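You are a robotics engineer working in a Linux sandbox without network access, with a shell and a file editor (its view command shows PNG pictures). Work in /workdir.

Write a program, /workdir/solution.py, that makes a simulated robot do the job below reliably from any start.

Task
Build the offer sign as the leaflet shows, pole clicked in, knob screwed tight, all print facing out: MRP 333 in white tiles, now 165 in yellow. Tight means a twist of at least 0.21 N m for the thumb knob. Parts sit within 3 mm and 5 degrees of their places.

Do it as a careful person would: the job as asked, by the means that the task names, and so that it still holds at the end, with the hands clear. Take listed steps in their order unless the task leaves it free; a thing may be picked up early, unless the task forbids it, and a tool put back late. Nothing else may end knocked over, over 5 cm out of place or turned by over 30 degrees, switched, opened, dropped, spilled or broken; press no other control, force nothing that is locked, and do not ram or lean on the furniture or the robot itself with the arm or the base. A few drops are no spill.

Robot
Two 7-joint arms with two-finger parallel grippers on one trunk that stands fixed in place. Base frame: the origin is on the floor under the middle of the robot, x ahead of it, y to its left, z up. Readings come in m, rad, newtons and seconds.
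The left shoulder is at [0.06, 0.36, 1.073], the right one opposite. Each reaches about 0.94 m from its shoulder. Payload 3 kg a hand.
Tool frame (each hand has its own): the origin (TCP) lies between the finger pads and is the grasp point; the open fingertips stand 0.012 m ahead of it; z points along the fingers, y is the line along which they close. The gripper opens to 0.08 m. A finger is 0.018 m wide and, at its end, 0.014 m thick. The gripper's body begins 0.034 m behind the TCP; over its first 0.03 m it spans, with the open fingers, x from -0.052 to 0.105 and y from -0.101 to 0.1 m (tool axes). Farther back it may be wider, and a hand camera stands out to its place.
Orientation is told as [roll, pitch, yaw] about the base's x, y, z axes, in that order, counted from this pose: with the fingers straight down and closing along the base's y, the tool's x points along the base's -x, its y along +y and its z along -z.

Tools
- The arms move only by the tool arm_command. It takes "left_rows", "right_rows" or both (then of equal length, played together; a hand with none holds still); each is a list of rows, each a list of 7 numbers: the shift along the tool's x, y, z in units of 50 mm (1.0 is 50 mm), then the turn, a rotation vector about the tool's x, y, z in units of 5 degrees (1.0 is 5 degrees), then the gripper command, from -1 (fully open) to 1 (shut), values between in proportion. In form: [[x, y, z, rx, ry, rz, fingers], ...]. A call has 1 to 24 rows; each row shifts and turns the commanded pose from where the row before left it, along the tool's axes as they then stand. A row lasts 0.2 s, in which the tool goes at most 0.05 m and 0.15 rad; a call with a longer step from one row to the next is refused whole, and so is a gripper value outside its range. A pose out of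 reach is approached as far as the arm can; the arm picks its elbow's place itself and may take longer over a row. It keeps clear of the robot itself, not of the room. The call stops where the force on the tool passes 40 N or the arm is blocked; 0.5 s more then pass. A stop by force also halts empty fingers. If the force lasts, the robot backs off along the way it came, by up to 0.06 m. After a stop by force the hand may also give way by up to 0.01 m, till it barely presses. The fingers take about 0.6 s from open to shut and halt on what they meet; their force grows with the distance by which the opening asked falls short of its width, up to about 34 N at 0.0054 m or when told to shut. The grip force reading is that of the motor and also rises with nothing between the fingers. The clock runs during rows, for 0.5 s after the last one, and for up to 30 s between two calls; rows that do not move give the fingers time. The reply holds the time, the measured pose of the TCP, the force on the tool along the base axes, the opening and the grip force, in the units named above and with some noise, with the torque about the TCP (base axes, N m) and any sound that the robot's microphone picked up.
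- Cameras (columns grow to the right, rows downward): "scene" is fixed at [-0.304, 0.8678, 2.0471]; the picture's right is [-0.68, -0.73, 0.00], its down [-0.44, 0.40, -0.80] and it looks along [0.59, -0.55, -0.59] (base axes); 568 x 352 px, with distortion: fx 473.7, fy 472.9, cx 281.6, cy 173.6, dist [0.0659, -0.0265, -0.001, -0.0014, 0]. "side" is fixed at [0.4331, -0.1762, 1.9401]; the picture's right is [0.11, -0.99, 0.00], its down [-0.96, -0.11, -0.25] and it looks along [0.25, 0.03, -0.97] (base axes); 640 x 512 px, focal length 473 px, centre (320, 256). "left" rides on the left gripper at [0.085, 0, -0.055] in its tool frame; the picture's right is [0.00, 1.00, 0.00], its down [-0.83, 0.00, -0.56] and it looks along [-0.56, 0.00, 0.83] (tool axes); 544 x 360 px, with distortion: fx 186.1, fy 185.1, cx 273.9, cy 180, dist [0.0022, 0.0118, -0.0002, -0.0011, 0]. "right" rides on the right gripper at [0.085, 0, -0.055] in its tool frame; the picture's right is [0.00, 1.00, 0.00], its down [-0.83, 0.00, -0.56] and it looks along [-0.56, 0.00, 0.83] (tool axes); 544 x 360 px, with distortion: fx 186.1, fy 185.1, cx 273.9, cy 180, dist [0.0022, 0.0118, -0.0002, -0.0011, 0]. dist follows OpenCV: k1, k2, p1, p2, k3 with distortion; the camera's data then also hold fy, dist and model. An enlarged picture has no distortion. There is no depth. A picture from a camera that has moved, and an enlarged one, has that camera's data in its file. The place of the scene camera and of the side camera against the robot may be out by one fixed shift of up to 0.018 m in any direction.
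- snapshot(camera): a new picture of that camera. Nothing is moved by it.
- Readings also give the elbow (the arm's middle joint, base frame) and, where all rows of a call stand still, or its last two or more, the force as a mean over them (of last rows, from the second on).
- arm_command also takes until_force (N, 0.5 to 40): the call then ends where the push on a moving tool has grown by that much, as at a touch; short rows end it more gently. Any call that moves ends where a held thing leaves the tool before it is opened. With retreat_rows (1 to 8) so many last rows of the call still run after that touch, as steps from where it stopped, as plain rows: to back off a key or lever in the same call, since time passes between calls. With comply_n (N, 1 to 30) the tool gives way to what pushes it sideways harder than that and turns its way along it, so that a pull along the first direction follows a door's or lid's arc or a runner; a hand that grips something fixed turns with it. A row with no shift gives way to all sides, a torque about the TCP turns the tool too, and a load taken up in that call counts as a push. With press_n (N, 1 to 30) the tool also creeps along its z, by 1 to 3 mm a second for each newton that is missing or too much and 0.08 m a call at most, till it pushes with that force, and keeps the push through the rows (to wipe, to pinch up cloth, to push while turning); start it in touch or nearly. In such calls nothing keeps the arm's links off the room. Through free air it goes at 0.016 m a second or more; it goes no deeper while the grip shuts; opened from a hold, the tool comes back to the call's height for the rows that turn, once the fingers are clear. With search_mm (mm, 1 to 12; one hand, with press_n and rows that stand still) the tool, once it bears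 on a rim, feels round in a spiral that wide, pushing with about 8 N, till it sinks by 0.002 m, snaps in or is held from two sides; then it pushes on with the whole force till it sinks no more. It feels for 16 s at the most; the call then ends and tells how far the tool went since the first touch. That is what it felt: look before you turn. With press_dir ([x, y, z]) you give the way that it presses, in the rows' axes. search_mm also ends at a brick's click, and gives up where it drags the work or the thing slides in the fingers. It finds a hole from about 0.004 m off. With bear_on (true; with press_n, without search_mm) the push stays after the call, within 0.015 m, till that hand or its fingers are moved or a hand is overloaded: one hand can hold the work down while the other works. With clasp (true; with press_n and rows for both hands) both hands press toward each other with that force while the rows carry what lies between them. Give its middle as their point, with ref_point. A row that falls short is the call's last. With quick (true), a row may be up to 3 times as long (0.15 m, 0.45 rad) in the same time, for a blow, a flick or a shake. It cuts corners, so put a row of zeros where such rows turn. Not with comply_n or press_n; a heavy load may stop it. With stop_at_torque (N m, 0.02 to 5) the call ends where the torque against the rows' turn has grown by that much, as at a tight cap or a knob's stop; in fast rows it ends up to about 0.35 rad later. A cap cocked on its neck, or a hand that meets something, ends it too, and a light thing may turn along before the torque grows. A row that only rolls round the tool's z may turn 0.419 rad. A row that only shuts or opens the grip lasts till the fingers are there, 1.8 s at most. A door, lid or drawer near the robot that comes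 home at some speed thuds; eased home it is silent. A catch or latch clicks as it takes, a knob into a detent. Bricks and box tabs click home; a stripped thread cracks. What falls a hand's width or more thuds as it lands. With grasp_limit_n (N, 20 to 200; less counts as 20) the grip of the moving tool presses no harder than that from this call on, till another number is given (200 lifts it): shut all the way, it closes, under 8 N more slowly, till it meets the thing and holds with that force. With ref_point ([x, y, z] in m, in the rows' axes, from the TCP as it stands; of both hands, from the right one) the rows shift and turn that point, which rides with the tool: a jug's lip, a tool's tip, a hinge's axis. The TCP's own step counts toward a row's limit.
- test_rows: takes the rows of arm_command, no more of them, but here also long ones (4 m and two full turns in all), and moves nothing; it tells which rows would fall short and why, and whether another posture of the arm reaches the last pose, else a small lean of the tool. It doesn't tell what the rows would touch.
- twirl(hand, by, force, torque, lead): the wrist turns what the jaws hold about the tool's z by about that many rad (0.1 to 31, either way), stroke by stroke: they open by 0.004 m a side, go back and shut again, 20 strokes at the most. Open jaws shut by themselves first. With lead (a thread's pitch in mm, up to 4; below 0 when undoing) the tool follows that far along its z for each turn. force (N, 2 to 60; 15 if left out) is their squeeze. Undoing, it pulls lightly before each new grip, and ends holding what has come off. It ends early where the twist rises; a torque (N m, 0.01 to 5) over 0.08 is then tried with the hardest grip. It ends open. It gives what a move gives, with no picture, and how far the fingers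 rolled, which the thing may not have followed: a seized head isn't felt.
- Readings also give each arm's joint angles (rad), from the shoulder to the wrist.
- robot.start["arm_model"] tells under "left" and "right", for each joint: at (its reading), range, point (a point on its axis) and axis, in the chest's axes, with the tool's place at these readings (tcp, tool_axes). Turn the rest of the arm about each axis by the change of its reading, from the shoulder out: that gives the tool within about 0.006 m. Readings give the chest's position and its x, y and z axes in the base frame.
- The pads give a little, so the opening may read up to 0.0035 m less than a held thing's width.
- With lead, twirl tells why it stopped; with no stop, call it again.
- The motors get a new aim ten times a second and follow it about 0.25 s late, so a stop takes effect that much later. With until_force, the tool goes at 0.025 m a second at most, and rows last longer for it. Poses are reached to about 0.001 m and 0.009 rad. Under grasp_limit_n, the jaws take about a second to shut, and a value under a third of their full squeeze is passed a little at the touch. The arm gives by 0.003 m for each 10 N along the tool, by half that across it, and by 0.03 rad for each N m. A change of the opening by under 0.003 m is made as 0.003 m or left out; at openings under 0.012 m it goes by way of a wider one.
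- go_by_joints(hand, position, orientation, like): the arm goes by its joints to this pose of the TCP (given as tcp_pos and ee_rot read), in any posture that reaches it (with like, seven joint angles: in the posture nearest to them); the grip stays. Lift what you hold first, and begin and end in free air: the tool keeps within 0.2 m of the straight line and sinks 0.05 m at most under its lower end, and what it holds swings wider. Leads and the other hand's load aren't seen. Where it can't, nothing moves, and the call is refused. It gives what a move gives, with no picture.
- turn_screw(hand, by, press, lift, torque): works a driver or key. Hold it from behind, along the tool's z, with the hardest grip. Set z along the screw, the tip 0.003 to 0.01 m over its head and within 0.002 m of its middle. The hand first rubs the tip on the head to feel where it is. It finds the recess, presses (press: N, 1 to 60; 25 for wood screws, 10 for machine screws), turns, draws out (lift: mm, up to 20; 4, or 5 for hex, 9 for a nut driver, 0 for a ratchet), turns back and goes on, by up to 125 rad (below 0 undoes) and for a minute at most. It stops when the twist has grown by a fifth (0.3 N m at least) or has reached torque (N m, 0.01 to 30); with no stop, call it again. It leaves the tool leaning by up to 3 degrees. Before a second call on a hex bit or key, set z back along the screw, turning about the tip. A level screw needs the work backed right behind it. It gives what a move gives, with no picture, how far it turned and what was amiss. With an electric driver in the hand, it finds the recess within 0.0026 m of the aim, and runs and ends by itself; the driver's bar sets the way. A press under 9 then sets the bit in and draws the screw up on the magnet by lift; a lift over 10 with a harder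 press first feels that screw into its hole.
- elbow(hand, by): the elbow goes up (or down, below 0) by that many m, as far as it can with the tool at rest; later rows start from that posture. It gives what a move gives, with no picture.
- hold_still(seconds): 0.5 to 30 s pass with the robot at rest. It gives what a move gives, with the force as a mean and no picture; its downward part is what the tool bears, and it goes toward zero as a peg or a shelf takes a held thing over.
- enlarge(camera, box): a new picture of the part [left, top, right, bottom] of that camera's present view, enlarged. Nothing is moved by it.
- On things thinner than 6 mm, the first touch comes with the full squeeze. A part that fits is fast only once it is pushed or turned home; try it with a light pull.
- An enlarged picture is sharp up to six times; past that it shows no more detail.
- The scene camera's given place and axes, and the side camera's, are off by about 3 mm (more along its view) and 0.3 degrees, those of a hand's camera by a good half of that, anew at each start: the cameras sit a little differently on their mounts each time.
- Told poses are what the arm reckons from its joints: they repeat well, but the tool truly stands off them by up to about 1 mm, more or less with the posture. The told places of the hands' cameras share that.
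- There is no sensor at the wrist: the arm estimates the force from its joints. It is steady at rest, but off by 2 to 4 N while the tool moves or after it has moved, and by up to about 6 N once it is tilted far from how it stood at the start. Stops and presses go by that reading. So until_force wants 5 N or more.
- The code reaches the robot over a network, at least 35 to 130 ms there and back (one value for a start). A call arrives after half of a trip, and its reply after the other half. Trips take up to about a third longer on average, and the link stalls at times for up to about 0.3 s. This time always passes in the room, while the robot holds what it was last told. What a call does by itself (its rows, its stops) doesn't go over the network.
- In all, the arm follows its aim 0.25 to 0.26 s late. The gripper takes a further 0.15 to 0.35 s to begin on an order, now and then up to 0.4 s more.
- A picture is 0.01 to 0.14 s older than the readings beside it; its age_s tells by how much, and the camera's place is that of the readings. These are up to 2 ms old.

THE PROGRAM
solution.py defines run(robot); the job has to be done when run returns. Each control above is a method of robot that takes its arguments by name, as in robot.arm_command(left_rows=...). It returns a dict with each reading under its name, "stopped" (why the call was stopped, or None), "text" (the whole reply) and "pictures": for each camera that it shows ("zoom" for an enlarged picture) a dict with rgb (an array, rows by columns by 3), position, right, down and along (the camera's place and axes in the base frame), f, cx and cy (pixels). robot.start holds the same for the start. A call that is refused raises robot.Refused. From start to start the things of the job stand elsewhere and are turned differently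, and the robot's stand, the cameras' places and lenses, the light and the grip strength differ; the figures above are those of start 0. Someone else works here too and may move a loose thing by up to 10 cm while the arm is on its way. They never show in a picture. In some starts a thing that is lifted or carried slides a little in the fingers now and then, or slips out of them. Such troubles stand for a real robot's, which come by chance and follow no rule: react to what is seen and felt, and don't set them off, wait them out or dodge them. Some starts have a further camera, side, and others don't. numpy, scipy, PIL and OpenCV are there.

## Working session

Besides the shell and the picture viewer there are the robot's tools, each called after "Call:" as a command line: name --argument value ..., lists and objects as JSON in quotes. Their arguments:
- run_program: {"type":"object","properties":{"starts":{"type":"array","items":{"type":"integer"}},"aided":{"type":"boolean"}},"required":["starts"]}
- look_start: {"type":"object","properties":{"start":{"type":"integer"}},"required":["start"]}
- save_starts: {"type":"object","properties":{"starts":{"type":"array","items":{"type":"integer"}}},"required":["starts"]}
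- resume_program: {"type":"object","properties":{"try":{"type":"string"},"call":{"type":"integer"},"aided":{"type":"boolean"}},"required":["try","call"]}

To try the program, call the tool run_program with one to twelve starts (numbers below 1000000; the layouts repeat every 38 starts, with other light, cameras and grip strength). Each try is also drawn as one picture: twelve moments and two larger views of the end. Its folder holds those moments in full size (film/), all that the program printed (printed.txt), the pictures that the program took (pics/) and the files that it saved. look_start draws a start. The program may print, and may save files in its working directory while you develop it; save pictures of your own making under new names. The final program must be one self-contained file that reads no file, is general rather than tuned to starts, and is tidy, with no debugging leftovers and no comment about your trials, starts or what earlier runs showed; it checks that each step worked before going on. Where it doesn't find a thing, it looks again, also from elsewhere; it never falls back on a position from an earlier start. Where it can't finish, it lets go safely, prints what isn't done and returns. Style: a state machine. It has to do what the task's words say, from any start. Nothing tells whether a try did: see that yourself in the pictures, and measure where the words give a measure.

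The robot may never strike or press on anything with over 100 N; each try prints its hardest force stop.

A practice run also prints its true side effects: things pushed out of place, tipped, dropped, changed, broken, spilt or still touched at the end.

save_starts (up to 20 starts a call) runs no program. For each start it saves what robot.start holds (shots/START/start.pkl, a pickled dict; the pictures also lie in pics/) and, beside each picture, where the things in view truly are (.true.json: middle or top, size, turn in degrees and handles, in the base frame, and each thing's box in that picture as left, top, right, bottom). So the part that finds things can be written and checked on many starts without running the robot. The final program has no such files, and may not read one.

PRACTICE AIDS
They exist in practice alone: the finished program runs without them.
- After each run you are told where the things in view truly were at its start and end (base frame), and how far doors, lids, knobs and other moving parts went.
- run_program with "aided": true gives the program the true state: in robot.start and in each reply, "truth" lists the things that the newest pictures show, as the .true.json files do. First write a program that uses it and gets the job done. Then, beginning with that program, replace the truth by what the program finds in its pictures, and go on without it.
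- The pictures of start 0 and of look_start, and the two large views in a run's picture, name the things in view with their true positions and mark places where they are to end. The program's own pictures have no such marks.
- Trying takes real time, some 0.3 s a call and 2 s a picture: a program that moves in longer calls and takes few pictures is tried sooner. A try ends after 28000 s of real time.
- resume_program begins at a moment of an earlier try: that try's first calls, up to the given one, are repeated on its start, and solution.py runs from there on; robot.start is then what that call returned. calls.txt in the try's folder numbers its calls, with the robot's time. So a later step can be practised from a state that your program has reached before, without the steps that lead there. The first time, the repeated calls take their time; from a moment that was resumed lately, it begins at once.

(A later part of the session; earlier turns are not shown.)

```bash
cd /workdir && cat src/00_head.py src/43_fallen.py src/45_digits.py
```

```text
"""Builds the offer sign as its leaflet shows."""

import math
from collections import Counter, namedtuple
from contextlib import contextmanager, suppress
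from functools import cached_property, lru_cache, partial
from itertools import combinations, islice, product

import cv2
import numpy as np
from scipy.sparse.csgraph import dijkstra
from scipy.spatial import ConvexHull
from scipy.spatial.transform import Rotation


# ---------------------------------------------------------------------------
# A part that has fallen may lie in any attitude.  It is sought in several views at once.
# ---------------------------------------------------------------------------

LEVELS = (TABLE_TOP, HOLDER_TOP, FOOT_TOP)
# Where the print is on the front of a card: half its width, its lower end and its upper end, in mm.
PRINTS = {WHITE_TILE: (7, 19, 39), YELLOW_TILE: (12, 21, 56), PLATE: (46, 26, 34), DISC: (30, 25, 85)}


def relief(bodies, spots):
    """The height of the table, or of what stands on it, at each of the spots."""
    feet = np.c_[spots, np.full(len(spots), TABLE_TOP)]
    return TABLE_TOP + 0.25 * np.max([shape.cover(pose, feet + 0.25 * EZ, feet) * (shape is not STATION)
                                      for shape, pose in bodies], axis=0)


def colour_support(shape, view, points):
    """How much the picture has any of the shape's colours at the points."""
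    row, column, inside = view.cells(points)
    return np.max([view.colour_map(colour) for colour in shape.skin], axis=0)[row, column] * inside


@lru_cache(maxsize=None)
def aspects(shape):
    """Some of a shape's edge points, ways to look at it, and for each way the points that it does not hide itself."""
    some = thinned(np.arange(len(shape.points)), 160 if shape is FRAME else 60)
    ways = unit(np.random.default_rng(0).normal(size=(400, 3)))
    eyes = shape.middle + 0.35 * ways
    return some, ways, np.array([~shape.hides(np.eye(4), eye, shape.outline(np.eye(4), eye, some)[0]) for eye in eyes])


def glance(shape, poses, views, blur):
    """Quick scores for a stack of poses: edges within blur, and the shape's colours within them but not beyond."""
    (some, ways, bare), edges, colours, count = aspects(shape), 0.0, 0.0, 0.0
    middles = poses[:, :3, :3] @ shape.middle + poses[:, :3, 3]
    for view in views:
        points, tangents = shape.outline(poses, view.eye, some)
        normals, weights = view.edge_normals(points, tangents)
        row, column, inside = view.cells(points)
        weights *= bare[np.argmax(((view.eye - middles)[:, None] @ poses[:, :3, :3])[:, 0] @ ways.T, axis=1)]
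        shown = inside & (view.project(points)[1] < view.depths[row, column] + 5 * MM + blur)
        tolerance = blur * view.focal / np.median(view.project(middles)[1])
        edges += (view.edge_support(points, normals, tolerance)[0] * weights * shown).sum(axis=1)
        count += (weights * (0.3 + 0.7 * shown)).sum(axis=1) + len(some) / 6
        if shape.skin:
            inward = unit(middles[:, None] - points[:, ::3]) * (2 * MM + blur / 2)
            within, beyond = (colour_support(shape, view, points[:, ::3] + way * inward).mean(axis=1) for way in (1, -1))
            colours += np.maximum(within - 0.7 * beyond, 0)
    return (edges / count + 0.1) * (0.1 + colours / len(views))


def posed(shape, middles, attitudes):
    poses = np.tile(np.eye(4), (len(middles), 1, 1))
    poses[:, :3, :3], poses[:, :3, 3] = attitudes, middles - attitudes @ shape.middle
    return poses


def scatter(shape, centre, span, views, others, chance):
    """Random poses round a point, upright, on a side or tumbled; more of them where the shape's colours show."""
    hull = ConvexHull(shape.corners)
    first, second, third = np.moveaxis(shape.corners[hull.simplices], 1, 0)
    areas = np.linalg.norm(np.cross(second - first, third - first), axis=1)
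    downs = np.vstack([chance.choice(hull.equations[:, :3], 950, p=areas / areas.sum()), np.tile(-EZ, (250, 1))])
    downs = unit(downs + chance.normal(0, 0.02, (1200, 3)))
    rests = Rotation.from_rotvec(unit(np.cross(downs, -EZ)) * np.arccos(-downs[:, 2:]))
    rests = Rotation.from_rotvec(np.outer(chance.uniform(-math.pi, math.pi, 1200), EZ)) * rests
    attitudes = np.vstack([rests.as_matrix(), Rotation.random(1800, chance).as_matrix()])
    heights = chance.exponential(0.04, 3000) * (chance.uniform(size=3000) < 0.2)
    heights -= ((shape.corners - shape.middle) @ attitudes[:, 2].T).min(axis=0)
    spots = centre[:2] + chance.uniform(-span, span, (20000, 2))
    spots = np.c_[spots, np.where(chance.uniform(size=20000) < 0.5, chance.choice(LEVELS, 20000), relief(others, spots))]
    picks = chance.integers(3000, size=300000)
    middles = chance.choice(spots, len(picks)) + np.outer(heights[picks], EZ)
    odds = chance.uniform(size=len(picks))
    if shape.skin:
        ring = shape.size / 2 * np.array([EX, EY, -EX, -EY, 0 * EZ])
        odds *= 0.05 + np.mean([colour_support(shape, view, middles + ring[:, None]).max(axis=0) for view in views], axis=0)
    best = np.argsort(-odds)[:30000]
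    return posed(shape, middles[best], attitudes[picks[best]])


def varied(shape, middles, attitudes, count, blur, chance):
    """So many poses for each one given, of which the first is the same and the last lie about blur away."""
    steps = (chance.normal(0, blur, (count, len(middles), 6)) * np.linspace(0, 1, count)[:, None, None]).reshape(-1, 6)
    turns = Rotation.from_rotvec(steps[:, 3:] / min(shape.size, 0.05)).as_matrix()
    return posed(shape, np.tile(middles, (count, 1)) + steps[:, :3], turns @ np.tile(attitudes, (count, 1, 1)))


def breed(shape, poses, views, others, chance):
    """Varies the best distinct poses in ever smaller steps.  Gives the last ones, the best first, and not all from one spot."""
    for blur, keep in zip(np.array([9, 8, 7, 5, 4, 3, 2, 1.5, 1]) * MM, (600, 400, 300, 200, 150, 100, 70, 50, 40)):
        scores = np.concatenate([glance(shape, chunk, views, blur) for chunk in np.array_split(poses, 10)])
        poses = poses[np.argsort(-scores)[:12 * keep]]
        middles = poses[:, :3, :3] @ shape.middle + poses[:, :3, 3]
        cells = np.c_[middles, abs(poses[:, :3, 1:3]).reshape(-1, 6) * shape.size] // (3 * blur)
        kept = np.sort(np.unique(cells, axis=0, return_index=True)[1])
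        points = np.vstack([shape.middle, shape.corners[thinned(np.arange(len(shape.corners)), 20)]])
        points = points @ np.swapaxes(poses[kept, :3, :3], 1, 2) + poses[kept, None, :3, 3]
        depths = np.min([points[..., 2] - TABLE_TOP if other is STATION else other.depth(place, points)
                         for other, place in others], axis=0)
        kept = kept[(depths[:, 0] > 0) & (depths.min(axis=1) > -4.5 * MM - blur)]
        crowds = np.tril(np.linalg.norm(middles[kept, None] - middles[kept], axis=2) < 0.025).sum(axis=1)
        kept = np.sort(kept[np.argsort(crowds > keep / 10, kind="stable")[:keep]])
        if blur == MM or not len(kept):
            return poses[kept]
        poses = varied(shape, middles[kept], poses[kept, :3, :3], 24, blur, chance)


def tumble(shape, poses, views, others, chance):
    """The best matches that grow out of the poses.  The edges of the other things do not count."""
    views, tried, matches = [view.without(others, shape) for view in views], [], []
    for pose in breed(shape, poses, views, others, chance):
        if shape in (POLE, KNOB) and tilt_of(pose) > 10 * DEG:
            pose = pose @ turn(EZ, math.atan2(-pose[2, 0], pose[2, 1]))
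        if len(tried) < 9 and all(shape.hull.depth(carry(invert(each) @ pose, shape.corners)).max() > 5 * MM for each in tried):
            tried.append(pose)
            matches.append(fit(shape, oriented(shape, pose, views, others), views, slack(shape, pose), others, tries=4))
    return sorted(matches, key=lambda match: -match.score * glance(shape, match.pose[None], views, 2 * MM)[0])


def slack(shape, pose):
    return freedoms(pose, (2, 2, 2), (4, 4, 0 if shape in (POLE, KNOB) else 4))


def laid_flat(shape, pose):
    """The pose set down squarely on a level top, if it is all but that."""
    axis = pose[:3, np.argmax(abs(pose[2, :3]))]
    flat = turned_about(pose, shape.middle, np.cross(axis * np.sign(axis[2]), EZ))
    flat = raised(flat, min(np.array(LEVELS) - carry(flat, shape.corners)[:, 2].min(), key=abs))
    return flat if np.abs(carry(flat, shape.corners) - carry(pose, shape.corners)).max() < 2.5 * MM else pose


def ink_on_face(shape, pose, view, others):
    """Points of the card's face that the view shows, and how much each differs from the ground."""
    sight = unit(carry(invert(pose), view.eye) - shape.middle)
    right, _, top = shape.corners.max(axis=0)
    spots = np.array([(x, 0.0, z) for x, z in product(np.arange(-right, right, 1.5 * MM), np.arange(0, top, 1.5 * MM))])
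    spots = spots[np.all([shape.depth(np.eye(4), spots + 3 * MM * way) < 0 for way in (EX, EZ, -EX, -EZ)], axis=0)]
    spots = spots + 2 * MM * np.sign(sight[1]) * EY
    spots = spots[view.sees(carry(pose, spots), others) & (abs(sight[1]) > 0.3)]
    if len(spots) < 60:
        return spots[:0], np.zeros(0)
    shade = np.log(view.sample(view.rgb[..., 1], view.project(carry(pose, spots))[0]) + 6.0)
    return spots, ramp(abs(shade - np.median(shade)), 0.35, 0.6)


def oriented(shape, pose, views, others):
    """The pose, turned over or end for end if a card's print or the pole's stud shows that it lies so."""
    if shape is POLE:
        ends = [pose, turned_about(pose, (0, 0, 85 * MM), pose[:3, 0] * math.pi)]
        scores = [fit(STUD, end, views, freedoms(move=(1, 1, 1)), [(POLE, end), *others], tries=2).score for end in ends]
        return ends[1] if scores[1] > scores[0] + 0.1 else pose
    if shape not in CARDS:
        return pose
    spots, ink = (np.concatenate(column) for column in zip(*(ink_on_face(shape, pose, view, others) for view in views)))
    half, low, high = np.array(PRINTS[shape]) * MM
    flips = [turned_about(np.eye(4), shape.middle, axis * math.pi) for axis in (0 * EZ, EZ, EX, EY)][:2 if shape is DISC else 4]
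    scores = []
    for flip in flips:
        x, y, z = carry(flip, spots).T
        scores.append(np.sum((ink - 0.15) * ((y < 0) & (abs(x) < half) & (z > low) & (z < high))))
    return pose @ flips[np.argmax(scores)] if max(scores) > scores[0] + 6 else pose


# ---------------------------------------------------------------------------
# The digits on the tiles.
# ---------------------------------------------------------------------------

DIGITS = "1235678"
GLYPHS = np.array([list(word) for word in """
    ########## ...####... ..######.. #########. ...#####.. ########## ..######..
    ########## .########. .########. #########. .########. ########## .########.
    ########## .########. ########## #########. .########. ########## .###..###.
    ...####### ####..#### .##...#### ###....... ###....##. ......#### ####..####
    ...####### ......#### ......#### ###....... ###....... .....####. .###..###.
    ...####### ......###. .....####. ########.. ###.####.. .....####. .########.
    ...####### .....####. ....####.. #########. #########. ....####.. .########.
    ...####### .....###.. ....#####. ####..#### ########## ....####.. .########.
    ...####### ....###... ......#### ......#### ####...### ...####... ####..####
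    ...####### ...####... ......#### ......#### ####...### ...####... ###....###
    ...####### .#####.... ####..#### ####..#### ####..#### ..####.... ####..####
    ...####### #########. ########## #########. .######### ..####.... ##########
    ...####### ########## .########. .########. .########. .#####.... .########.
    ...####### ########## ..######.. ..#####... ...####... .####..... ..#####...
""".split()]).reshape(14, len(DIGITS), 10).transpose(1, 0, 2) == "#"


def read_digit(shape, pose, view):
    """The digit on the front of a tile, or None."""
    right, _, top = shape.corners.max(axis=0) / MM
    x, z = np.meshgrid(np.arange(2.5 - right, right - 2.5, 0.4), np.arange(top - 1.5, SLOT_DEPTH + 1.5, -0.4))
    pixels = view.project(carry(pose, np.stack([x, np.full_like(x, -2), z], axis=-1) * MM))[0]
    if not view.inside(pixels, 0).all():
        return None
    face = cv2.GaussianBlur(view.sample(view.rgb[..., 1].astype(np.float32), pixels), (0, 0), 1.0)
    face /= cv2.morphologyEx(face, cv2.MORPH_CLOSE, np.ones((35, 35))) + 1
    dark = np.percentile(face, 5)
    count, labels, boxes, _ = cv2.connectedComponentsWithStats((face < (dark + 1) / 2).astype(np.uint8))
    if count < 2 or dark > 0.7:
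        return None
    largest = 1 + np.argmax(boxes[1:, cv2.CC_STAT_AREA])
    left, upper, width, height = boxes[largest, :4]
    ink = (labels == largest)[upper:upper + height, left:left + width].astype(np.float32)
    ink = cv2.resize(ink, (10, 14), interpolation=cv2.INTER_AREA)
    misfits = np.abs(GLYPHS - ink).mean(axis=(1, 2))
    return DIGITS[np.argmin(misfits)] if misfits.min() < 0.2 and height > 0.6 * len(face) else None
```

```bash
cd /workdir && cat src/70_eyes.py
```

```text
# ---------------------------------------------------------------------------
# Looking: where to stand, how to find a thing, and how to measure it.
# ---------------------------------------------------------------------------

HINT = 0.16
SURVEY_STANDS = [(0.52, 0.25), (0.47, 0.36), (0.5, 0.17)]
# How far a thing may stand off its believed pose: mm along, and degrees about, the base axes.
SWAY = {FOOT: ((4, 4, 0.5), (0, 0, 2)), POLE: ((4, 4, 0.7), (0.7, 0.7, 2)), FRAME: ((4, 4, 3), (2, 2, 2)),
        KNOB: ((4, 4, 0.6), (0, 0, 4)), RACK: ((4, 4, 0.5), (0, 0, 1.5)), HOLDER: ((4, 4, 0.5), (0, 0, 1.5)),
        **{shape: ((3, 3, 1), (1, 1, 1.5)) for shape in CARDS}}


def shows(thing, match, expected=True):
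    """Whether a match is good enough.  The large parts have many faint edges."""
    if thing.shape.size > 0.1:
        return match.score > (0.28 if expected else 0.36)
    return match.score > (0.33 if expected else 0.5 if thing.fallen else 0.42)


class Eyes:
    """Keeps the world up to date with what the hands' cameras see."""

    def __init__(self, world):
        self.world, self.arms = world, world.arms

    def park(self, arm):
        """Takes an arm to its rest, and there into its usual posture if it has lost that."""
        for goal in (nudged(arm.aim, (arm.rest - arm.aim)[:3, 3]), arm.rest):
            if arm.contorted():
                with suppress(NoWay):
                    arm.go(*self.world.route(arm, goal))
                if distance(arm.pose, arm.rest) < 0.15:
                    arm.unwind()
        if distance(arm.pose, arm.rest) > 0.02:
            arm.go(*self.world.route(arm, arm.rest))

    def travel(self, arm, goal):
        """Takes an arm to a pose, with the other one out of the way."""
        self.park(self.world.other(arm))
        if arm.contorted() and not self.world.load_of(arm):
            self.park(arm)
        arm.go(*self.world.route(arm, goal))

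    def stands(self, arms, points, span, slant, yaw, floor, blockers, seen=()):
        """Arms and poses from which a camera shows the points, with the hand above the floor; the best first."""
        world, stands = self.world, []
        target = (points.min(axis=0) + points.max(axis=0)) / 2
        for arm, extra, more_slant, more_yaw in product(arms, (0, 0.06, 0.12), (0, -12, 12, 24), (0, 25, -25, 50, -50)):
            pose = arm.viewpoint(target, span + extra, (slant + more_slant) * DEG, (yaw + more_yaw) * DEG)
            if arm.reaches(pose, 0.015) and world.lowest(arm, pose) > floor:
                eye = arm.camera(pose)[:3, 3]
                covered = np.any([shape.hides(place, eye, points) for shape, place in blockers], axis=0).mean()
                alike = sum(np.linalg.norm(unit(view.eye - target) - unit(eye - target)) < 0.35 for view in seen)
                cost = (2 * covered + alike + 4 * extra + abs(more_slant) / 100 + abs(more_yaw) / 200
                        + 0.4 * distance(arm.pose, pose) + 0.5 * bool(world.load_of(arm)))
                stands.append((cost, arm, pose))
        return [stand[1:] for stand in sorted(stands, key=lambda stand: stand[0])]

    def stand_over(self, points, span, slant=32, yaw=0, floor=0.0, hidden=(), seen=()):
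        """Brings a camera to where it shows the points well, and otherwise than the views seen.  Gives its arm."""
        world = self.world
        for arm, pose in self.stands(self.arms, points, span, slant, yaw, floor, world.bodies(*hidden), seen):
            if world.room(arm, pose, max(arm.gap, arm.opening)) > SAFE_GAP - MM:
                self.travel(arm, pose)
                return arm
        raise NoWay("no camera can be brought there")

    def view_of(self, thing):
        """A view of a thing from close by, and of a card's face.  If need be, a camera is brought there."""
        def shows_well(arm):
            sight = carry(invert(thing.pose), arm.camera()[:3, 3]) - thing.shape.middle
            edge_on = thing.shape in CARDS and abs(unit(sight)[1]) < 0.35
            return np.linalg.norm(sight) < 0.4 and arm.faces(thing.corners) and not edge_on

        ready = sorted(filter(shows_well, self.arms), key=lambda arm: distance(arm.camera(), thing.pose))
        arm = ready[0] if ready else self.stand_over(thing.corners, 0.14 + thing.shape.size, 45, hidden=[thing])
        return self.look_past(arm, thing.corners, 0.02)

    def look_past(self, arm, points, margin):
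        """A view of the points, in which the other hand may stand."""
        view, other = arm.look_at(points, margin), self.world.other(arm)
        view.blockers += [(finger_shape(round(other.gap / MM)), other.pose), (HAND, other.pose)]
        return view

    def side_view(self, holder, seat):
        """The other camera's view of a held part over its seat, set right by the seat's base; or None.

        A part can slide only between the pads, so the view is taken along the line on which the fingers close."""
        world = self.world
        arm, part, base = world.other(holder), world.load_of(holder), seat.base
        across = holder.pose[:3, 1] * np.sign(holder.pose[:3, 1] @ (1, -arm.handedness, 0))
        yaw = float(np.clip(math.atan2(across[1], across[0]) / DEG, -65, 65))
        points = np.vstack([part.edges_near(seat.mouth, 0.2 if part is world.pole else 0.08), base.edges_near(seat.mouth, 0.04)])
        blockers = world.bodies(part) + world.arm_bodies(holder, holder.pose, holder.gap)
        stands = [pose for _, pose in self.stands([arm], points, 0.27, 60, yaw, 0.0, blockers)]
        for pose in islice((pose for pose in stands if world.leeway(arm, pose, arm.gap) > SAFE_GAP - MM), 3):
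            with suppress(NoWay):
                arm.go(*world.route(arm, pose))
                view = self.look_past(arm, points, 0.02)
                freedom = np.hstack([freedoms(view.camera, (4, 4, 0.5)), freedoms(rotation=(0.5, 0.5, 0.7))])
                match = self.match(base, [view], freedom, seat.mouth)
                if shows(base, match):
                    view.camera = nudged(view.camera, seat.mouth - carry(match.pose @ invert(base.pose), seat.mouth))
                    return view
        return None

    def sway(self, thing, share=1.0):
        move, rotation = SWAY[thing.shape]
        if thing is self.world.frame and self.world.knob.fast:
            move, rotation = (4, 4, 1.5), (0.5, 0.5, 2)
        return freedoms(np.eye(4), move, rotation) * share

    def match(self, thing, views, freedom, pivot=None):
        world = self.world
        parts = world.family(thing) if thing is world.rack else [thing]
        return fit(world.whole(thing) if parts[1:] else thing.shape, thing.pose, views, freedom, world.bodies(*parts), pivot)

    def measure(self, thing, views, freedom):
        """Fits a thing's pose to the views; gives whether it showed in them."""
        match = self.match(thing, views, freedom)
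        if shows(thing, match):
            thing.pose = match.pose
        return shows(thing, match)

    def hidden(self, thing, views):
        return exposure(thing.shape, thing.pose, views, self.world.bodies(thing))[0] < 0.3

    def require(self, thing, views, freedom):
        """Measures a thing, unless others hide it.  If it does not show, it or what it sits in has to be looked for."""
        if self.measure(thing, views, freedom):
            thing.misses = 0
        elif not self.hidden(thing, views):
            thing.misses += 1
            if thing.misses % 2 or not thing.fast:
                if thing.misses % 2 == 0 and thing.seat:
                    thing.lose()
                thing.root.sure = False
                raise Setback(f"the {thing.name} is not where it was")
        if thing.fallen and thing.shape in CARDS:
            pose = oriented(thing.shape, thing.pose, views, self.world.bodies(thing))
            if angle_between(pose, thing.pose) > 1:
                thing.attach(None, pose)
                raise Setback(f"the {thing.name} is the other way round")

    def observe(self, arm, thing, share=1.0):
        freedom = self.sway(thing, share)
        if thing.shape in CARDS and abs(arm.pose[:3, 1] @ thing.pose[:3, 1]) > 0.7:
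            freedom = freedoms(thing.pose, (0.8, 3, 0.6), (1, 0.4, 1.5)) * share
        self.require(thing, [arm.look_at(thing.corners)], freedom)

    def observe_load(self, arm, views):
        """Measures how a part sits between the fingers.  The more it seems to have swung, the clearer that has to show.

        A view from the side has the last word on how far to its left or right the part is."""
        part, tool = self.world.load_of(arm), arm.pose
        fit_from = partial(fit, part.shape, views=views, others=self.world.bodies(part), pivot=tool[:3, 3])
        play, skew = 2.5 if views[1:] else 0.8, 0.15 if arm.grip.width < 5 * MM else 0.6
        match = fit_from(part.pose, freedom=freedoms(tool, (play, 0.6, play), (skew, 1.2, skew)))
        best = match.score
        for angle in sorted(range(-84, 85, 7), key=abs):
            if abs(angle) <= 21 or best < 0.45:
                slid = fit_from(tool @ turn(EY, angle * DEG) @ part.offset, freedom=freedoms(tool, (7, 0.7, 7), (skew, 4, skew)))
                credit = slid.score - 0.04 - abs(angle) / 400
                if credit > best:
                    match, best = slid, credit
        if not shows(part, match):
            raise Setback(f"the {part.name} does not show in the hand")
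        part.pose = match.pose
        for view in views[1:]:
            match = fit_from(part.pose, views=[view], freedom=freedoms(view.camera, (2.5, 1.5, 0)))
            if match.score > 0.4:
                part.pose = nudged(part.pose, view.camera[:3, 0] * (view.camera[:3, 0] @ (match.pose - part.pose)[:3, 3]))

    def centre_on_stud(self, views):
        """The stud has some play in the frame's hole, so the knob's seat is taken to be where the stud shows."""
        frame = self.world.frame
        pole = frame.pose @ invert(at(FRAME_ON_POLE))
        match = fit(STUD, pole, views, freedoms(move=(1.5, 1.5, 1)), self.world.bodies(self.world.pole))
        if match.score > 0.4:
            frame.pose = nudged(frame.pose, (match.pose - pole)[:3, 3] * (1, 1, 0))

    def find(self, thing, spots, views):
        """The best match round the spots for a thing with all that sits in it."""
        world = self.world
        levels = (TABLE_TOP,) if thing in (world.rack, world.holder, world.foot) else LEVELS
        return find(world.whole(thing), ways_to_rest(thing.shape, thing.fallen), [spot[:2] for spot in spots], views,
                    world.bodies(*world.family(thing)), levels)

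    def survey(self):
        """Finds the rack, by it the station, and roughly the other large things."""
        world = self.world
        for x, y in SURVEY_STANDS:
            views = []
            for arm in self.arms:
                arm.go(shift(x, arm.handedness * y, 1.17) @ turn(EY, -15 * DEG) @ DOWN)
                views += [arm.look_at([(ahead, arm.handedness * (y + aside), 0.93) for ahead in (0.55, 0.9)
                                       for aside in band], 0) for band in ((-0.3, 0.03), (-0.03, 0.3))]
            rack = self.find(world.rack, list(product(np.arange(0.5, 0.9, CELL), np.arange(0, 0.56, CELL))), views)
            if rack.score > 1.5 * HINT:
                break
        else:
            raise Setback("the tile rack is nowhere to be seen")
        world.station.pose = world.rack.pose = rack.pose
        spots = world.table_spots(np.arange(0.2, 0.93, CELL), np.arange(-0.06, 0.27, CELL))
        for thing in (world.holder, world.foot, world.frame):
            match = self.find(thing, spots, views)
            if match.score > HINT:
                thing.pose = match.pose

    def glimpse(self, thing, target, slant, yaw):
        """Looks from afar round a point of the table, and gives the best match."""
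        world = self.world
        whole, floor = world.whole(thing), self.floor_over(thing)
        spots = np.array([(target[0] + x, target[1] + y, HOLDER_TOP) for x, y in product((-CELL, 0, CELL), repeat=2)])
        arm = self.stand_over(spots + 0.015 * EZ, 0.27, slant, yaw, floor, world.family(thing))
        view = arm.look_at(np.vstack([spots, spots + whole.size * EZ]), 0.03 + whole.size / 3)
        return self.find(thing, spots, [view.without(world.bodies(thing), thing.shape) if thing.fallen else view])

    def floor_over(self, thing):
        """A height above which a hand cannot touch the thing, wherever it stands."""
        return FOOT_TOP + self.world.whole(thing).corners[:, 2].max() + 0.012

    def confirm(self, thing, pose, slant, yaw):
        """Looks closely at where a thing seems to be.  Gives whether it is there."""
        world = self.world
        family, whole = world.family(thing), world.whole(thing)
        corners = carry(pose, whole.corners)
        arm = self.stand_over(corners, 0.13 + 0.7 * whole.size, slant, yaw, self.floor_over(thing), family)
        match = self.find(thing, [carry(pose, thing.shape.middle)], [arm.look_at(corners, 0.025)])
        if match.score > HINT:
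            view = arm.look_at(carry(match.pose, whole.corners))
            match = fit(whole, match.pose, [view], self.sway(thing), world.bodies(*family))
            if shows(thing, match, expected=bool(family[1:]) and near(match.pose, thing.pose, 6 * MM, 3 * DEG)):
                thing.pose, thing.sure = match.pose, True
        return thing.sure

    def look_for(self, thing, target, slant, yaw):
        """Gives whether a thing is found round a point.  If it is gone from where it just was, it is near."""
        with suppress(NoWay):
            for _ in range(2):
                match = self.glimpse(thing, target, slant, yaw)
                if match.score > HINT and (
                        self.examine(thing, match.pose) if thing.fallen else self.confirm(thing, match.pose, slant, yaw)):
                    return True
                if match.score < 2 * HINT:
                    break
                target = carry(match.pose, thing.shape.middle)
        return False

    def views_round(self, thing, points, span, margin):
        """Views of the points from up to three sides."""
        views = []
        for slant, yaw in ((14, 0), (38, 45), (38, -45)):
            with suppress(NoWay):
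                arm = self.stand_over(points, span, slant, yaw, self.floor_over(thing), [thing], views)
                views.append(arm.look_at(points, margin))
        return views

    def examine(self, part, pose):
        """Looks closely and from several sides at where a fallen part seems to be.  Gives whether it is there."""
        shape, others = part.shape, self.world.bodies(part)
        views = self.views_round(part, carry(pose, shape.corners), 0.13 + 0.7 * shape.size, 0.025)
        poses = varied(shape, carry(pose, [shape.middle]), pose[None, :3, :3], 12000, 15 * MM, self.world.chance)
        for pose, score in tumble(shape, poses, views, others, self.world.chance)[:1] if views else ():
            match = fit(shape, pose, views, slack(shape, pose) / 2, others)
            if score > 2 * HINT and shows(part, match, expected=False) and not part.doubtful(match.pose):
                part.pose, part.sure = laid_flat(shape, match.pose), True
        return part.sure

    def look_round(self, part, target):
        """Gives whether a fallen part is found round a point: first from afar, then closely where it seems to be."""
        shape, others, tried = part.shape, self.world.bodies(part), []
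        area = [(target[0] + x, target[1] + y, HOLDER_TOP + 0.015) for x, y in product((-0.1, 0, 0.1), repeat=2)]
        views = self.views_round(part, np.array([target, *area]), 0.3, 0.06 + shape.size / 3)
        if views:
            for pose, score in tumble(shape, scatter(shape, target, 0.18, views, others, self.world.chance), views, others, self.world.chance):
                middle = carry(pose, shape.middle)
                fresh = all(np.linalg.norm(middle - each) > 0.03 for each in tried) and not part.doubtful(pose)
                if fresh and score > 1.3 * HINT and len(tried) < 3:
                    tried.append(middle)
                    if self.examine(part, pose):
                        return True
        return False

    def look_in(self, part, seat):
        """Gives whether a part that was lost sits in this seat."""
        world = self.world
        with world.supposing():
            part.attach(seat.base, seat.offsets[0], seat)
            there = self.measure(part, [self.view_of(part)], freedoms(move=(2, 2, 6), rotation=(2, 2, 2)))
            offset = part.offset
        if there:
            part.attach(seat.base, offset, seat)
        return there

    def hunt(self, thing, most=None):
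        """Looks for a thing round where it was, and then all over the table, from several sides."""
        world = self.world
        for arm in self.arms:
            lack = self.floor_over(thing) - world.lowest(arm, arm.pose)
            if lack > 0:
                with suppress(NoWay):
                    arm.go(*world.route(arm, arm.within_reach(raised(arm.pose, lack))))
        hint = thing.middle if thing.known else carry(world.station.pose, (0.7, 0.05, 0))
        by_nearness = partial(sorted, key=lambda spot: np.linalg.norm(spot - hint))
        table = by_nearness(world.table_spots(np.arange(-0.18, 0.95, 0.22), (-0.02, 0.18)))
        sides = ((30, 0), (10, 0), (26, 45), (26, -45))
        looks = [(self.look_for, hint, *side) for side in sides if thing.known]
        if thing.fallen:
            areas = by_nearness(world.table_spots(np.arange(-0.2, 0.9, 0.26), [0.04]))
            looks, sides = [(self.look_round, hint), *looks[:2], *((self.look_round, area) for area in areas)], sides[:2]
        looks += [(self.look_for, spot, *side) for spots in (table[:5], table[5:]) for side in sides for spot in spots]
        return any(look(thing, *where) for look, *where in looks[:most])

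    def read_tiles(self, slant):
        """Reads the digits of the tiles in the rack."""
        world = self.world
        tiles = [tile for tile in world.tiles if tile.base is world.rack]
        arm = self.stand_over(np.vstack([tile.corners for tile in tiles]), 0.22, slant, hidden=world.family(world.rack))
        for shape in TILES:
            row = [tile for tile in tiles if tile.shape is shape]
            view = arm.look_at(np.vstack([tile.corners for tile in row]))
            for tile in row:
                match = self.match(tile, [view], self.sway(tile, 0.6))
                if shows(tile, match):
                    tile.digit = read_digit(shape, match.pose, view) or tile.digit
```

```bash
cd /workdir && cat src/60_world.py
```

```text
# ---------------------------------------------------------------------------
# The world as it is believed to be, and free ways through it.
# ---------------------------------------------------------------------------

SAFE_GAP, LOAD_GAP, ARM_GAP, FOREARM_RADIUS = 14 * MM, 20 * MM, 45 * MM, 0.06
MOST_LEGS = 400


class Thing:
    """Something that stands on its own, sits in a seat of another thing, or is held by an arm."""

    def __init__(self, name, shape):
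        self.name, self.shape = name, shape
        self.base = self.seat = self.offset = self.digit = None
        self.sure = self.fast = self.fallen = False
        self.misses, self.sightings = 0, []

    @property
    def root(self):
        return self.base.root if isinstance(self.base, Thing) else self

    @property
    def known(self):
        return self.root.offset is not None

    @property
    def pose(self):
        return self.offset if self.base is None else self.base.pose @ self.offset

    @pose.setter
    def pose(self, pose):
        self.offset = pose if self.base is None else invert(self.base.pose) @ pose

    @property
    def body(self):
        return self.shape, self.pose

    @property
    def corners(self):
        return carry(self.pose, self.shape.corners)

    @property
    def middle(self):
        return carry(self.pose, self.shape.middle)

    @property
    def lift(self):
        """How far it has to be drawn straight up to come free."""
        return (self.seat.entry if self.seat else SLOT_DEPTH * MM if self.shape in CARDS else 8 * MM) + 5 * MM

    def edges_near(self, point, reach):
        """A few points of those edges that are within reach of the point."""
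        points = carry(self.pose, self.shape.points)
        return points[thinned(np.flatnonzero(np.linalg.norm(points - point, axis=1) < reach), 30)]

    def doubtful(self, pose):
        """Whether it has seemed to lie there again and again, and could never be picked up."""
        return sum(np.linalg.norm(carry(pose, self.shape.middle) - each) < 0.015 for each in self.sightings) >= 3

    def attach(self, base, offset, seat=None):
        self.base, self.offset, self.seat = base, offset, seat
        self.sure, self.fast = True, False

    def lose(self):
        """Keeps the pose only as a hint of where to look."""
        self.attach(None, self.pose)
        self.sure, self.fallen = False, True


class Seat:
    """A place on a base for a part of one shape, whose tip enters it so many mm above its end."""

    def __init__(self, base, shape, offset, entry, tip=(0, 0, 0)):
        self.base, self.shape, self.entry, self.tip = base, shape, entry * MM, np.array(tip) * MM
        self.offsets = [offset @ spin for spin in spins_of(shape)]

    @property
    def mouth(self):
        return carry(self.base.pose, carry(self.offsets[0], self.tip) + self.entry * EZ)

    def goal(self, offset):
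        """Where the part is to end; a tilt of the base counts only for the place of the mouth."""
        return righted(self.base.pose, self.mouth) @ offset

    def nearest(self, offset):
        return min(self.offsets, key=lambda each: angle_between(each, offset))

    def misfit(self, offset):
        """How far a part with this offset stands beside its seat, above it, and tilted or turned in it."""
        error = invert(self.nearest(offset)) @ offset
        move = carry(error, self.shape.middle) - self.shape.middle
        angle = tilt_of(error) if self.shape is KNOB else angle_between(np.eye(4), error)
        return math.hypot(*move[:2]), move[2], angle


class World:
    def __init__(self, arms):
        self.arms, self.chance = arms, np.random.default_rng(0)
        self.station, self.rack = Thing("station", STATION), Thing("tile rack", RACK)
        self.holder, self.foot = Thing("parts holder", HOLDER), Thing("foot", FOOT)
        self.pole, self.frame, self.knob = Thing("pole", POLE), Thing("frame", FRAME), Thing("knob", KNOB)
        self.plate, self.disc = Thing("name plate", PLATE), Thing("disc", DISC)
        self.tiles = [Thing("white tile", WHITE_TILE) for _ in RACK_WHITE]
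        self.tiles += [Thing("yellow tile", YELLOW_TILE) for _ in RACK_YELLOW]
        self.things = [self.station, self.rack, self.holder, self.foot, self.pole, self.frame, self.knob,
                       self.plate, self.disc, *self.tiles]
        stored = [(tile, self.rack, place) for tile, place in zip(self.tiles, RACK_WHITE + RACK_YELLOW)]
        stored += [(self.plate, self.holder, HOLDER_PLATE), (self.disc, self.holder, HOLDER_DISC),
                   (self.pole, self.holder, HOLDER_POLE)]
        for part, base, place in stored:
            part.attach(base, at(place), Seat(base, part.shape, at(place), SOCKET_DEPTH if part is self.pole else SLOT_DEPTH))

    def bare_place(self, shape, pose):
        """A place on the table, as a seat."""
        return Seat(self.station, shape, invert(self.station.pose) @ pose, 0.0)

    def clear_for(self, part, pose, *but):
        """Whether a part at this pose would stand clear of the other things."""
        return clearance([(part.shape, pose)], self.bodies(part, *but), 5 * MM) == 5 * MM

    def set_in(self, part, seat, offset):
        if seat.base is self.station:
            part.attach(None, seat.goal(offset))
            part.fallen = True
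        else:
            part.attach(seat.base, seat.offsets[0] if part is self.pole else offset, seat)

    def true_up(self):
        """Takes each part to sit true in its seat.  The foot follows what was last seen of the frame on it."""
        if self.frame.root is self.foot:
            place = carry(self.frame.pose, np.array(KNOB_ON_FRAME) * MM)
            self.foot.pose = standing((*place[:2], self.foot.pose[2, 3]), heading_of(self.frame.pose))
        for thing in self.things:
            if thing.seat:
                thing.offset = thing.seat.nearest(thing.offset)

    @contextmanager
    def supposing(self):
        """Undoes, on leaving, all that was changed in the world."""
        saved = [dict(vars(thing)) for thing in self.things]
        try:
            yield
        finally:
            for thing, state in zip(self.things, saved):
                vars(thing).update(state)

    def occupant(self, seat):
        return next((thing for thing in self.things if thing.seat is seat), None)

    def load_of(self, arm):
        return next((thing for thing in self.things if thing.base is arm), None)

    def other(self, arm):
        return next(other for other in self.arms if other is not arm)

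    def family(self, root):
        return [thing for thing in self.things if thing.root is root]

    def whole(self, root):
        """The shape of a thing together with all that sits in it."""
        shape = Shape()
        for thing in self.family(root):
            pose, link = np.eye(4), thing
            while link is not root:
                pose, link = link.offset @ pose, link.base
            shape.add(thing.shape, pose)
        return shape

    def bodies(self, *but):
        return [thing.body for thing in self.things if thing.known and thing not in but]

    def table_spots(self, rights, backs):
        """Points of the table top, given in m to the right of and behind the middle of the station."""
        return carry(self.station.pose, [(right, back, 0.0) for right, back in product(rights, backs)])

    def arm_bodies(self, arm, pose, opening, *but):
        load = self.load_of(arm)
        bodies = [(finger_shape(round(opening / MM)), pose), (HAND, pose)]
        return bodies + ([(load.shape, pose @ load.offset)] if load and load not in but else [])

    def lowest(self, arm, pose):
        return min(carry(place, shape.corners)[:, 2].min() for shape, place in self.arm_bodies(arm, pose, arm.gap))

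    def room(self, arm, pose, opening, *but, most=SAFE_GAP):
        """The least clearance of the arm and its load at a pose, as far as it is under most."""
        obstacles = self.bodies(self.load_of(arm), *but)
        forearm = arm.forearm(pose)
        least = min([shape.nearest(place, forearm, most + FOREARM_RADIUS) - FOREARM_RADIUS
                     for shape, place in obstacles], default=most)
        return clearance(self.arm_bodies(arm, pose, opening, *but), obstacles, least)

    def leeway(self, arm, pose, opening, most=SAFE_GAP):
        """Like room, but the other arm counts too, and has to be given a wider berth."""
        other = self.other(arm)
        hands = self.arm_bodies(arm, pose, opening), self.arm_bodies(other, other.pose, other.gap)
        forearms = arm.forearm(pose), other.forearm(other.pose)
        apart = min(ARM_GAP, np.linalg.norm(forearms[0][:, None] - forearms[1], axis=2).min() - 2 * FOREARM_RADIUS)
        for hand, forearm in zip(hands, forearms[::-1]):
            for shape, place in hand:
                apart = shape.nearest(place, forearm, apart + FOREARM_RADIUS) - FOREARM_RADIUS
        return min(self.room(arm, pose, opening, most=most), clearance(*hands, apart) + most - ARM_GAP)

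    def risk(self, points):
        """How bad it would be if a part fell from each of these points.

        From higher up it scatters wider, and it is lost beyond the table's edge, out of reach, or under the sign."""
        _, back, height = np.moveaxis(carry(invert(self.station.pose), points), -1, 0)
        losses = [(1.0, back - TABLE_FRONT * MM), (0.7, 0.22 - back)]
        if self.frame.root is self.foot:
            losses.append((0.4, np.linalg.norm((points - self.foot.middle)[..., :2], axis=-1) - 0.05))
        return height + sum(odds * (1 - np.tanh(margin / (0.015 + 0.6 * height))) / 2 for odds, margin in losses)

    def route(self, arm, goal):
        """The poses by which the arm gets to the goal without touching anything."""
        way = self.load_of(arm) and Passage(self, arm, goal, LOAD_GAP).careful_way()
        passage = Passage(self, arm, goal, SAFE_GAP)
        return way or passage.plain_way() or passage.explored_way()


class Passage:
    """The ways from an arm's pose to a goal that keep a gap to all things, or less of it near their ends."""

    def __init__(self, world, arm, goal, gap):
        self.world, self.arm, self.start, self.goal, self.gap = world, arm, arm.aim, goal, gap
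        self.opening, self.known = max(arm.opening, arm.gap), {}
        self.ends = [(pose, world.leeway(arm, pose, self.opening, gap)) for pose in (arm.aim, goal)]
        self.least_spare = min(0.006, arm.spare_reach(arm.aim), arm.spare_reach(goal)) - MM

    def free(self, pose):
        need = min(self.gap, *(room + 0.2 * distance(pose, end) for end, room in self.ends)) - 2 * MM
        return self.arm.spare_reach(pose) > self.least_spare and self.world.leeway(self.arm, pose, self.opening, self.gap) >= need

    def blocked(self, first, second):
        """A share of the straight way between two poses at which it is not free; 0 if there is none."""
        key = first.tobytes() + second.tobytes()
            count = math.ceil(self.arm.length(first, second) / 0.016 + 1e-9)
            shares = [step / count for step in sorted(range(1, count + 1), key=lambda step: -(step & -step))]
            self.known[key] = next((share for share in shares if not self.free(*self.arm.path(first, second, [share]))), 0)

    def detours(self):
        """The stopping places of some usual ways, the plainest first."""
        arm, ends = self.arm, (self.start, self.goal)
        yield []
        top = max(end[2, 3] for end in ends)
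        for back, rise in product((0.0, 0.07, 0.15), (0.0, 0.04, 0.08, 0.13, 0.19)):
            vias = [arm.within_reach(nudged(end, (-back, 0, top + rise - end[2, 3]))) for end in ends]
            yield [via for via, end in zip(vias, ends) if distance(via, end) > 4 * MM]
            if rise and arm.length(*vias) > 0.15:
                halfway = arm.path(*vias, [0.5])[0]
                yield [vias[0], arm.within_reach(nudged(halfway, (-0.12, 0, 0.03))), vias[1]]

    def plain_way(self):
        for vias in self.detours():
            legs = list(zip([self.start, *vias], [*vias, self.goal]))
            if not any(self.blocked(*leg) for leg in (legs[0], *legs[:0:-1])):
                return [*vias, self.goal]
        return None

    def random_stops(self, count):
        """Free poses round the straight way, between its two ends, and at what share of the way each is turned."""
        arm, chance = self.arm, np.random.default_rng(0)
        shares = np.clip(chance.uniform(-0.25, 1.25, count), 0, 1)
        low, high = sorted((self.start[2, 3], self.goal[2, 3]))
        moves = chance.normal(0, (0.025, 0.008, 0), (count, 3)) * chance.integers(3, size=(count, 1))
        heights = chance.uniform(low - 0.02, high + 0.08, count)
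        stops = [(arm.within_reach(nudged(pose, move + (height - pose[2, 3]) * EZ), 0.008), share)
                 for pose, move, height, share in zip(arm.path(self.start, self.goal, shares), moves, heights, shares)]
        return map(np.array, zip((self.start, 0), *(stop for stop in stops if self.free(stop[0])), (self.goal, 1)))

    def careful_way(self):
        """The way on which a fall of the load would do the least harm, or None.

        Legs are checked only along the cheapest way.  One that is blocked takes those that pass close by with it."""
        load, (poses, shares) = self.world.load_of(self.arm), self.random_stops(300)
        middles = (poses @ load.offset @ shift(*load.shape.middle))[:, :3, 3]
        places = np.c_[middles, 0.1 * self.arm.turning(self.start, self.goal) * shares]
        legs = places - places[:, None]
        lengths = np.linalg.norm(legs, axis=2) + 1e-6
        risks = [self.world.risk(middles[:, None] + legs[..., :3] * share) for share in (0.1, 0.37, 0.63, 0.9)]
        costs = (np.maximum(lengths, 3 * abs(legs[..., 3])) + 0.04) * np.mean(risks, axis=0)
        for _ in range(MOST_LEGS):
            way = cheapest_path(costs)
            leg = next((leg for leg in zip(way, way[1:]) if self.blocked(*poses[list(leg)])), None)
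            if not leg:
                return list(poses[way[1:]])
            block = places[leg[0]] + legs[leg] * self.blocked(*poses[list(leg)])
            along = np.clip(np.einsum("ik,ijk->ij", block - places, legs) / lengths ** 2, 0, 1)
            misses = np.linalg.norm((places - block)[:, None] + legs * along[..., None], axis=2)
            costs[misses < min(0.012, 0.3 * np.linalg.norm(places[[0, -1]] - block, axis=1).min())] = costs[leg] = np.inf
        return None

    def explored_way(self):
        """Grows random branches from both ends until two of them meet, and then leaves out what it can."""
        arm, chance, trees = self.arm, np.random.default_rng(0), ([[self.start]], [[self.goal]])
        for side in (0, 1) * 250:
            branch, other = (tree[chance.integers(len(tree))] for tree in (trees[side], trees[1 - side]))
            step = chance.uniform(0.02, 0.12)
            pose = arm.path(branch[-1], other[-1], [chance.uniform(-step, 4 * step) * chance.integers(2)])[0]
            pose = arm.within_reach(nudged(pose, chance.normal((-0.2, 0, 0.3), 0.6) * step), 0.008)
            if not self.blocked(branch[-1], pose):
                trees[side].append(branch + [pose])
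                other = min(trees[1 - side], key=lambda each: arm.length(each[-1], pose))
                if not self.blocked(pose, other[-1]):
                    way = (branch + [pose] + other[::-1])[::1 - 2 * side]
                    for via in way[1:-1]:
                        index = next(index for index, each in enumerate(way) if each is via)
                        if not self.blocked(way[index - 1], way[index + 1]):
                            del way[index]
                    return way[1:]
        raise NoWay(f"the {arm.side} arm has no free way")


def cheapest_path(costs):
    """The cheapest path from the first to the last row of a table of costs; empty if there is none."""
    before, path = dijkstra(costs, indices=0, return_predecessors=True)[1], [len(costs) - 1]
    while path[0] > 0:
        path.insert(0, before[path[0]])
    return [] if path[0] else path
```

```bash
cd /workdir && grep -n -i "state\|setback\|drop\|heard\|stopped" runs/043_start198/log.txt | awk -F: '$1>0' | cut -c1-170 | tail -n 150 | head -5; wc -l runs/043_start198/log.txt; ls runs/043_start198 | head -30
```

```text
35:DROPS [5, 9, 10]
45:       right arm_command #72 ['heard: snap'] [-7.8, -2.5, 29.7] 0.0161
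46:      press 30 {} [-0.8  0.4 -1.2] ["right joints allow a turn about the tool's z of: [3.316, -2.793]", 'heard: snap']
89:       right twirl #147 ['fingers rolled: 4.119', 'stopped: the twist at the wrist rose to the torque asked for'] [-1.2, -2.1, -1.1] 0.0416
90:       right twirl #148 ['fingers rolled: 0.017', 'stopped: the twist at the wrist rose to the torque asked for'] [-1.1, -0.7, -1.7] 0.0416
490 runs/043_start198/log.txt
calls.txt
film
film.png
find01.pkl
find02.pkl
find03.pkl
log.txt
o001_find_tile_rack.jpg
o002_find_parts_holder.jpg
o003_find_foot.jpg
o004_find_frame.jpg
o005_find_tile_rack.jpg
o006_find_tile_rack.jpg
o007_find_parts_holder.jpg
o008_find_parts_holder.jpg
o009_find_foot.jpg
o010_find_foot.jpg
o011_find_frame.jpg
o012_find_frame.jpg
o013_find_knob.jpg
o014_find_knob.jpg
o015_find_knob.jpg
o016_pole.jpg
o017_pole.jpg
o018_foot.jpg
o019_side_foot.jpg
o020_held_pole.jpg
o021_foot.jpg
o022_pole.jpg
o023_frame.jpg
```

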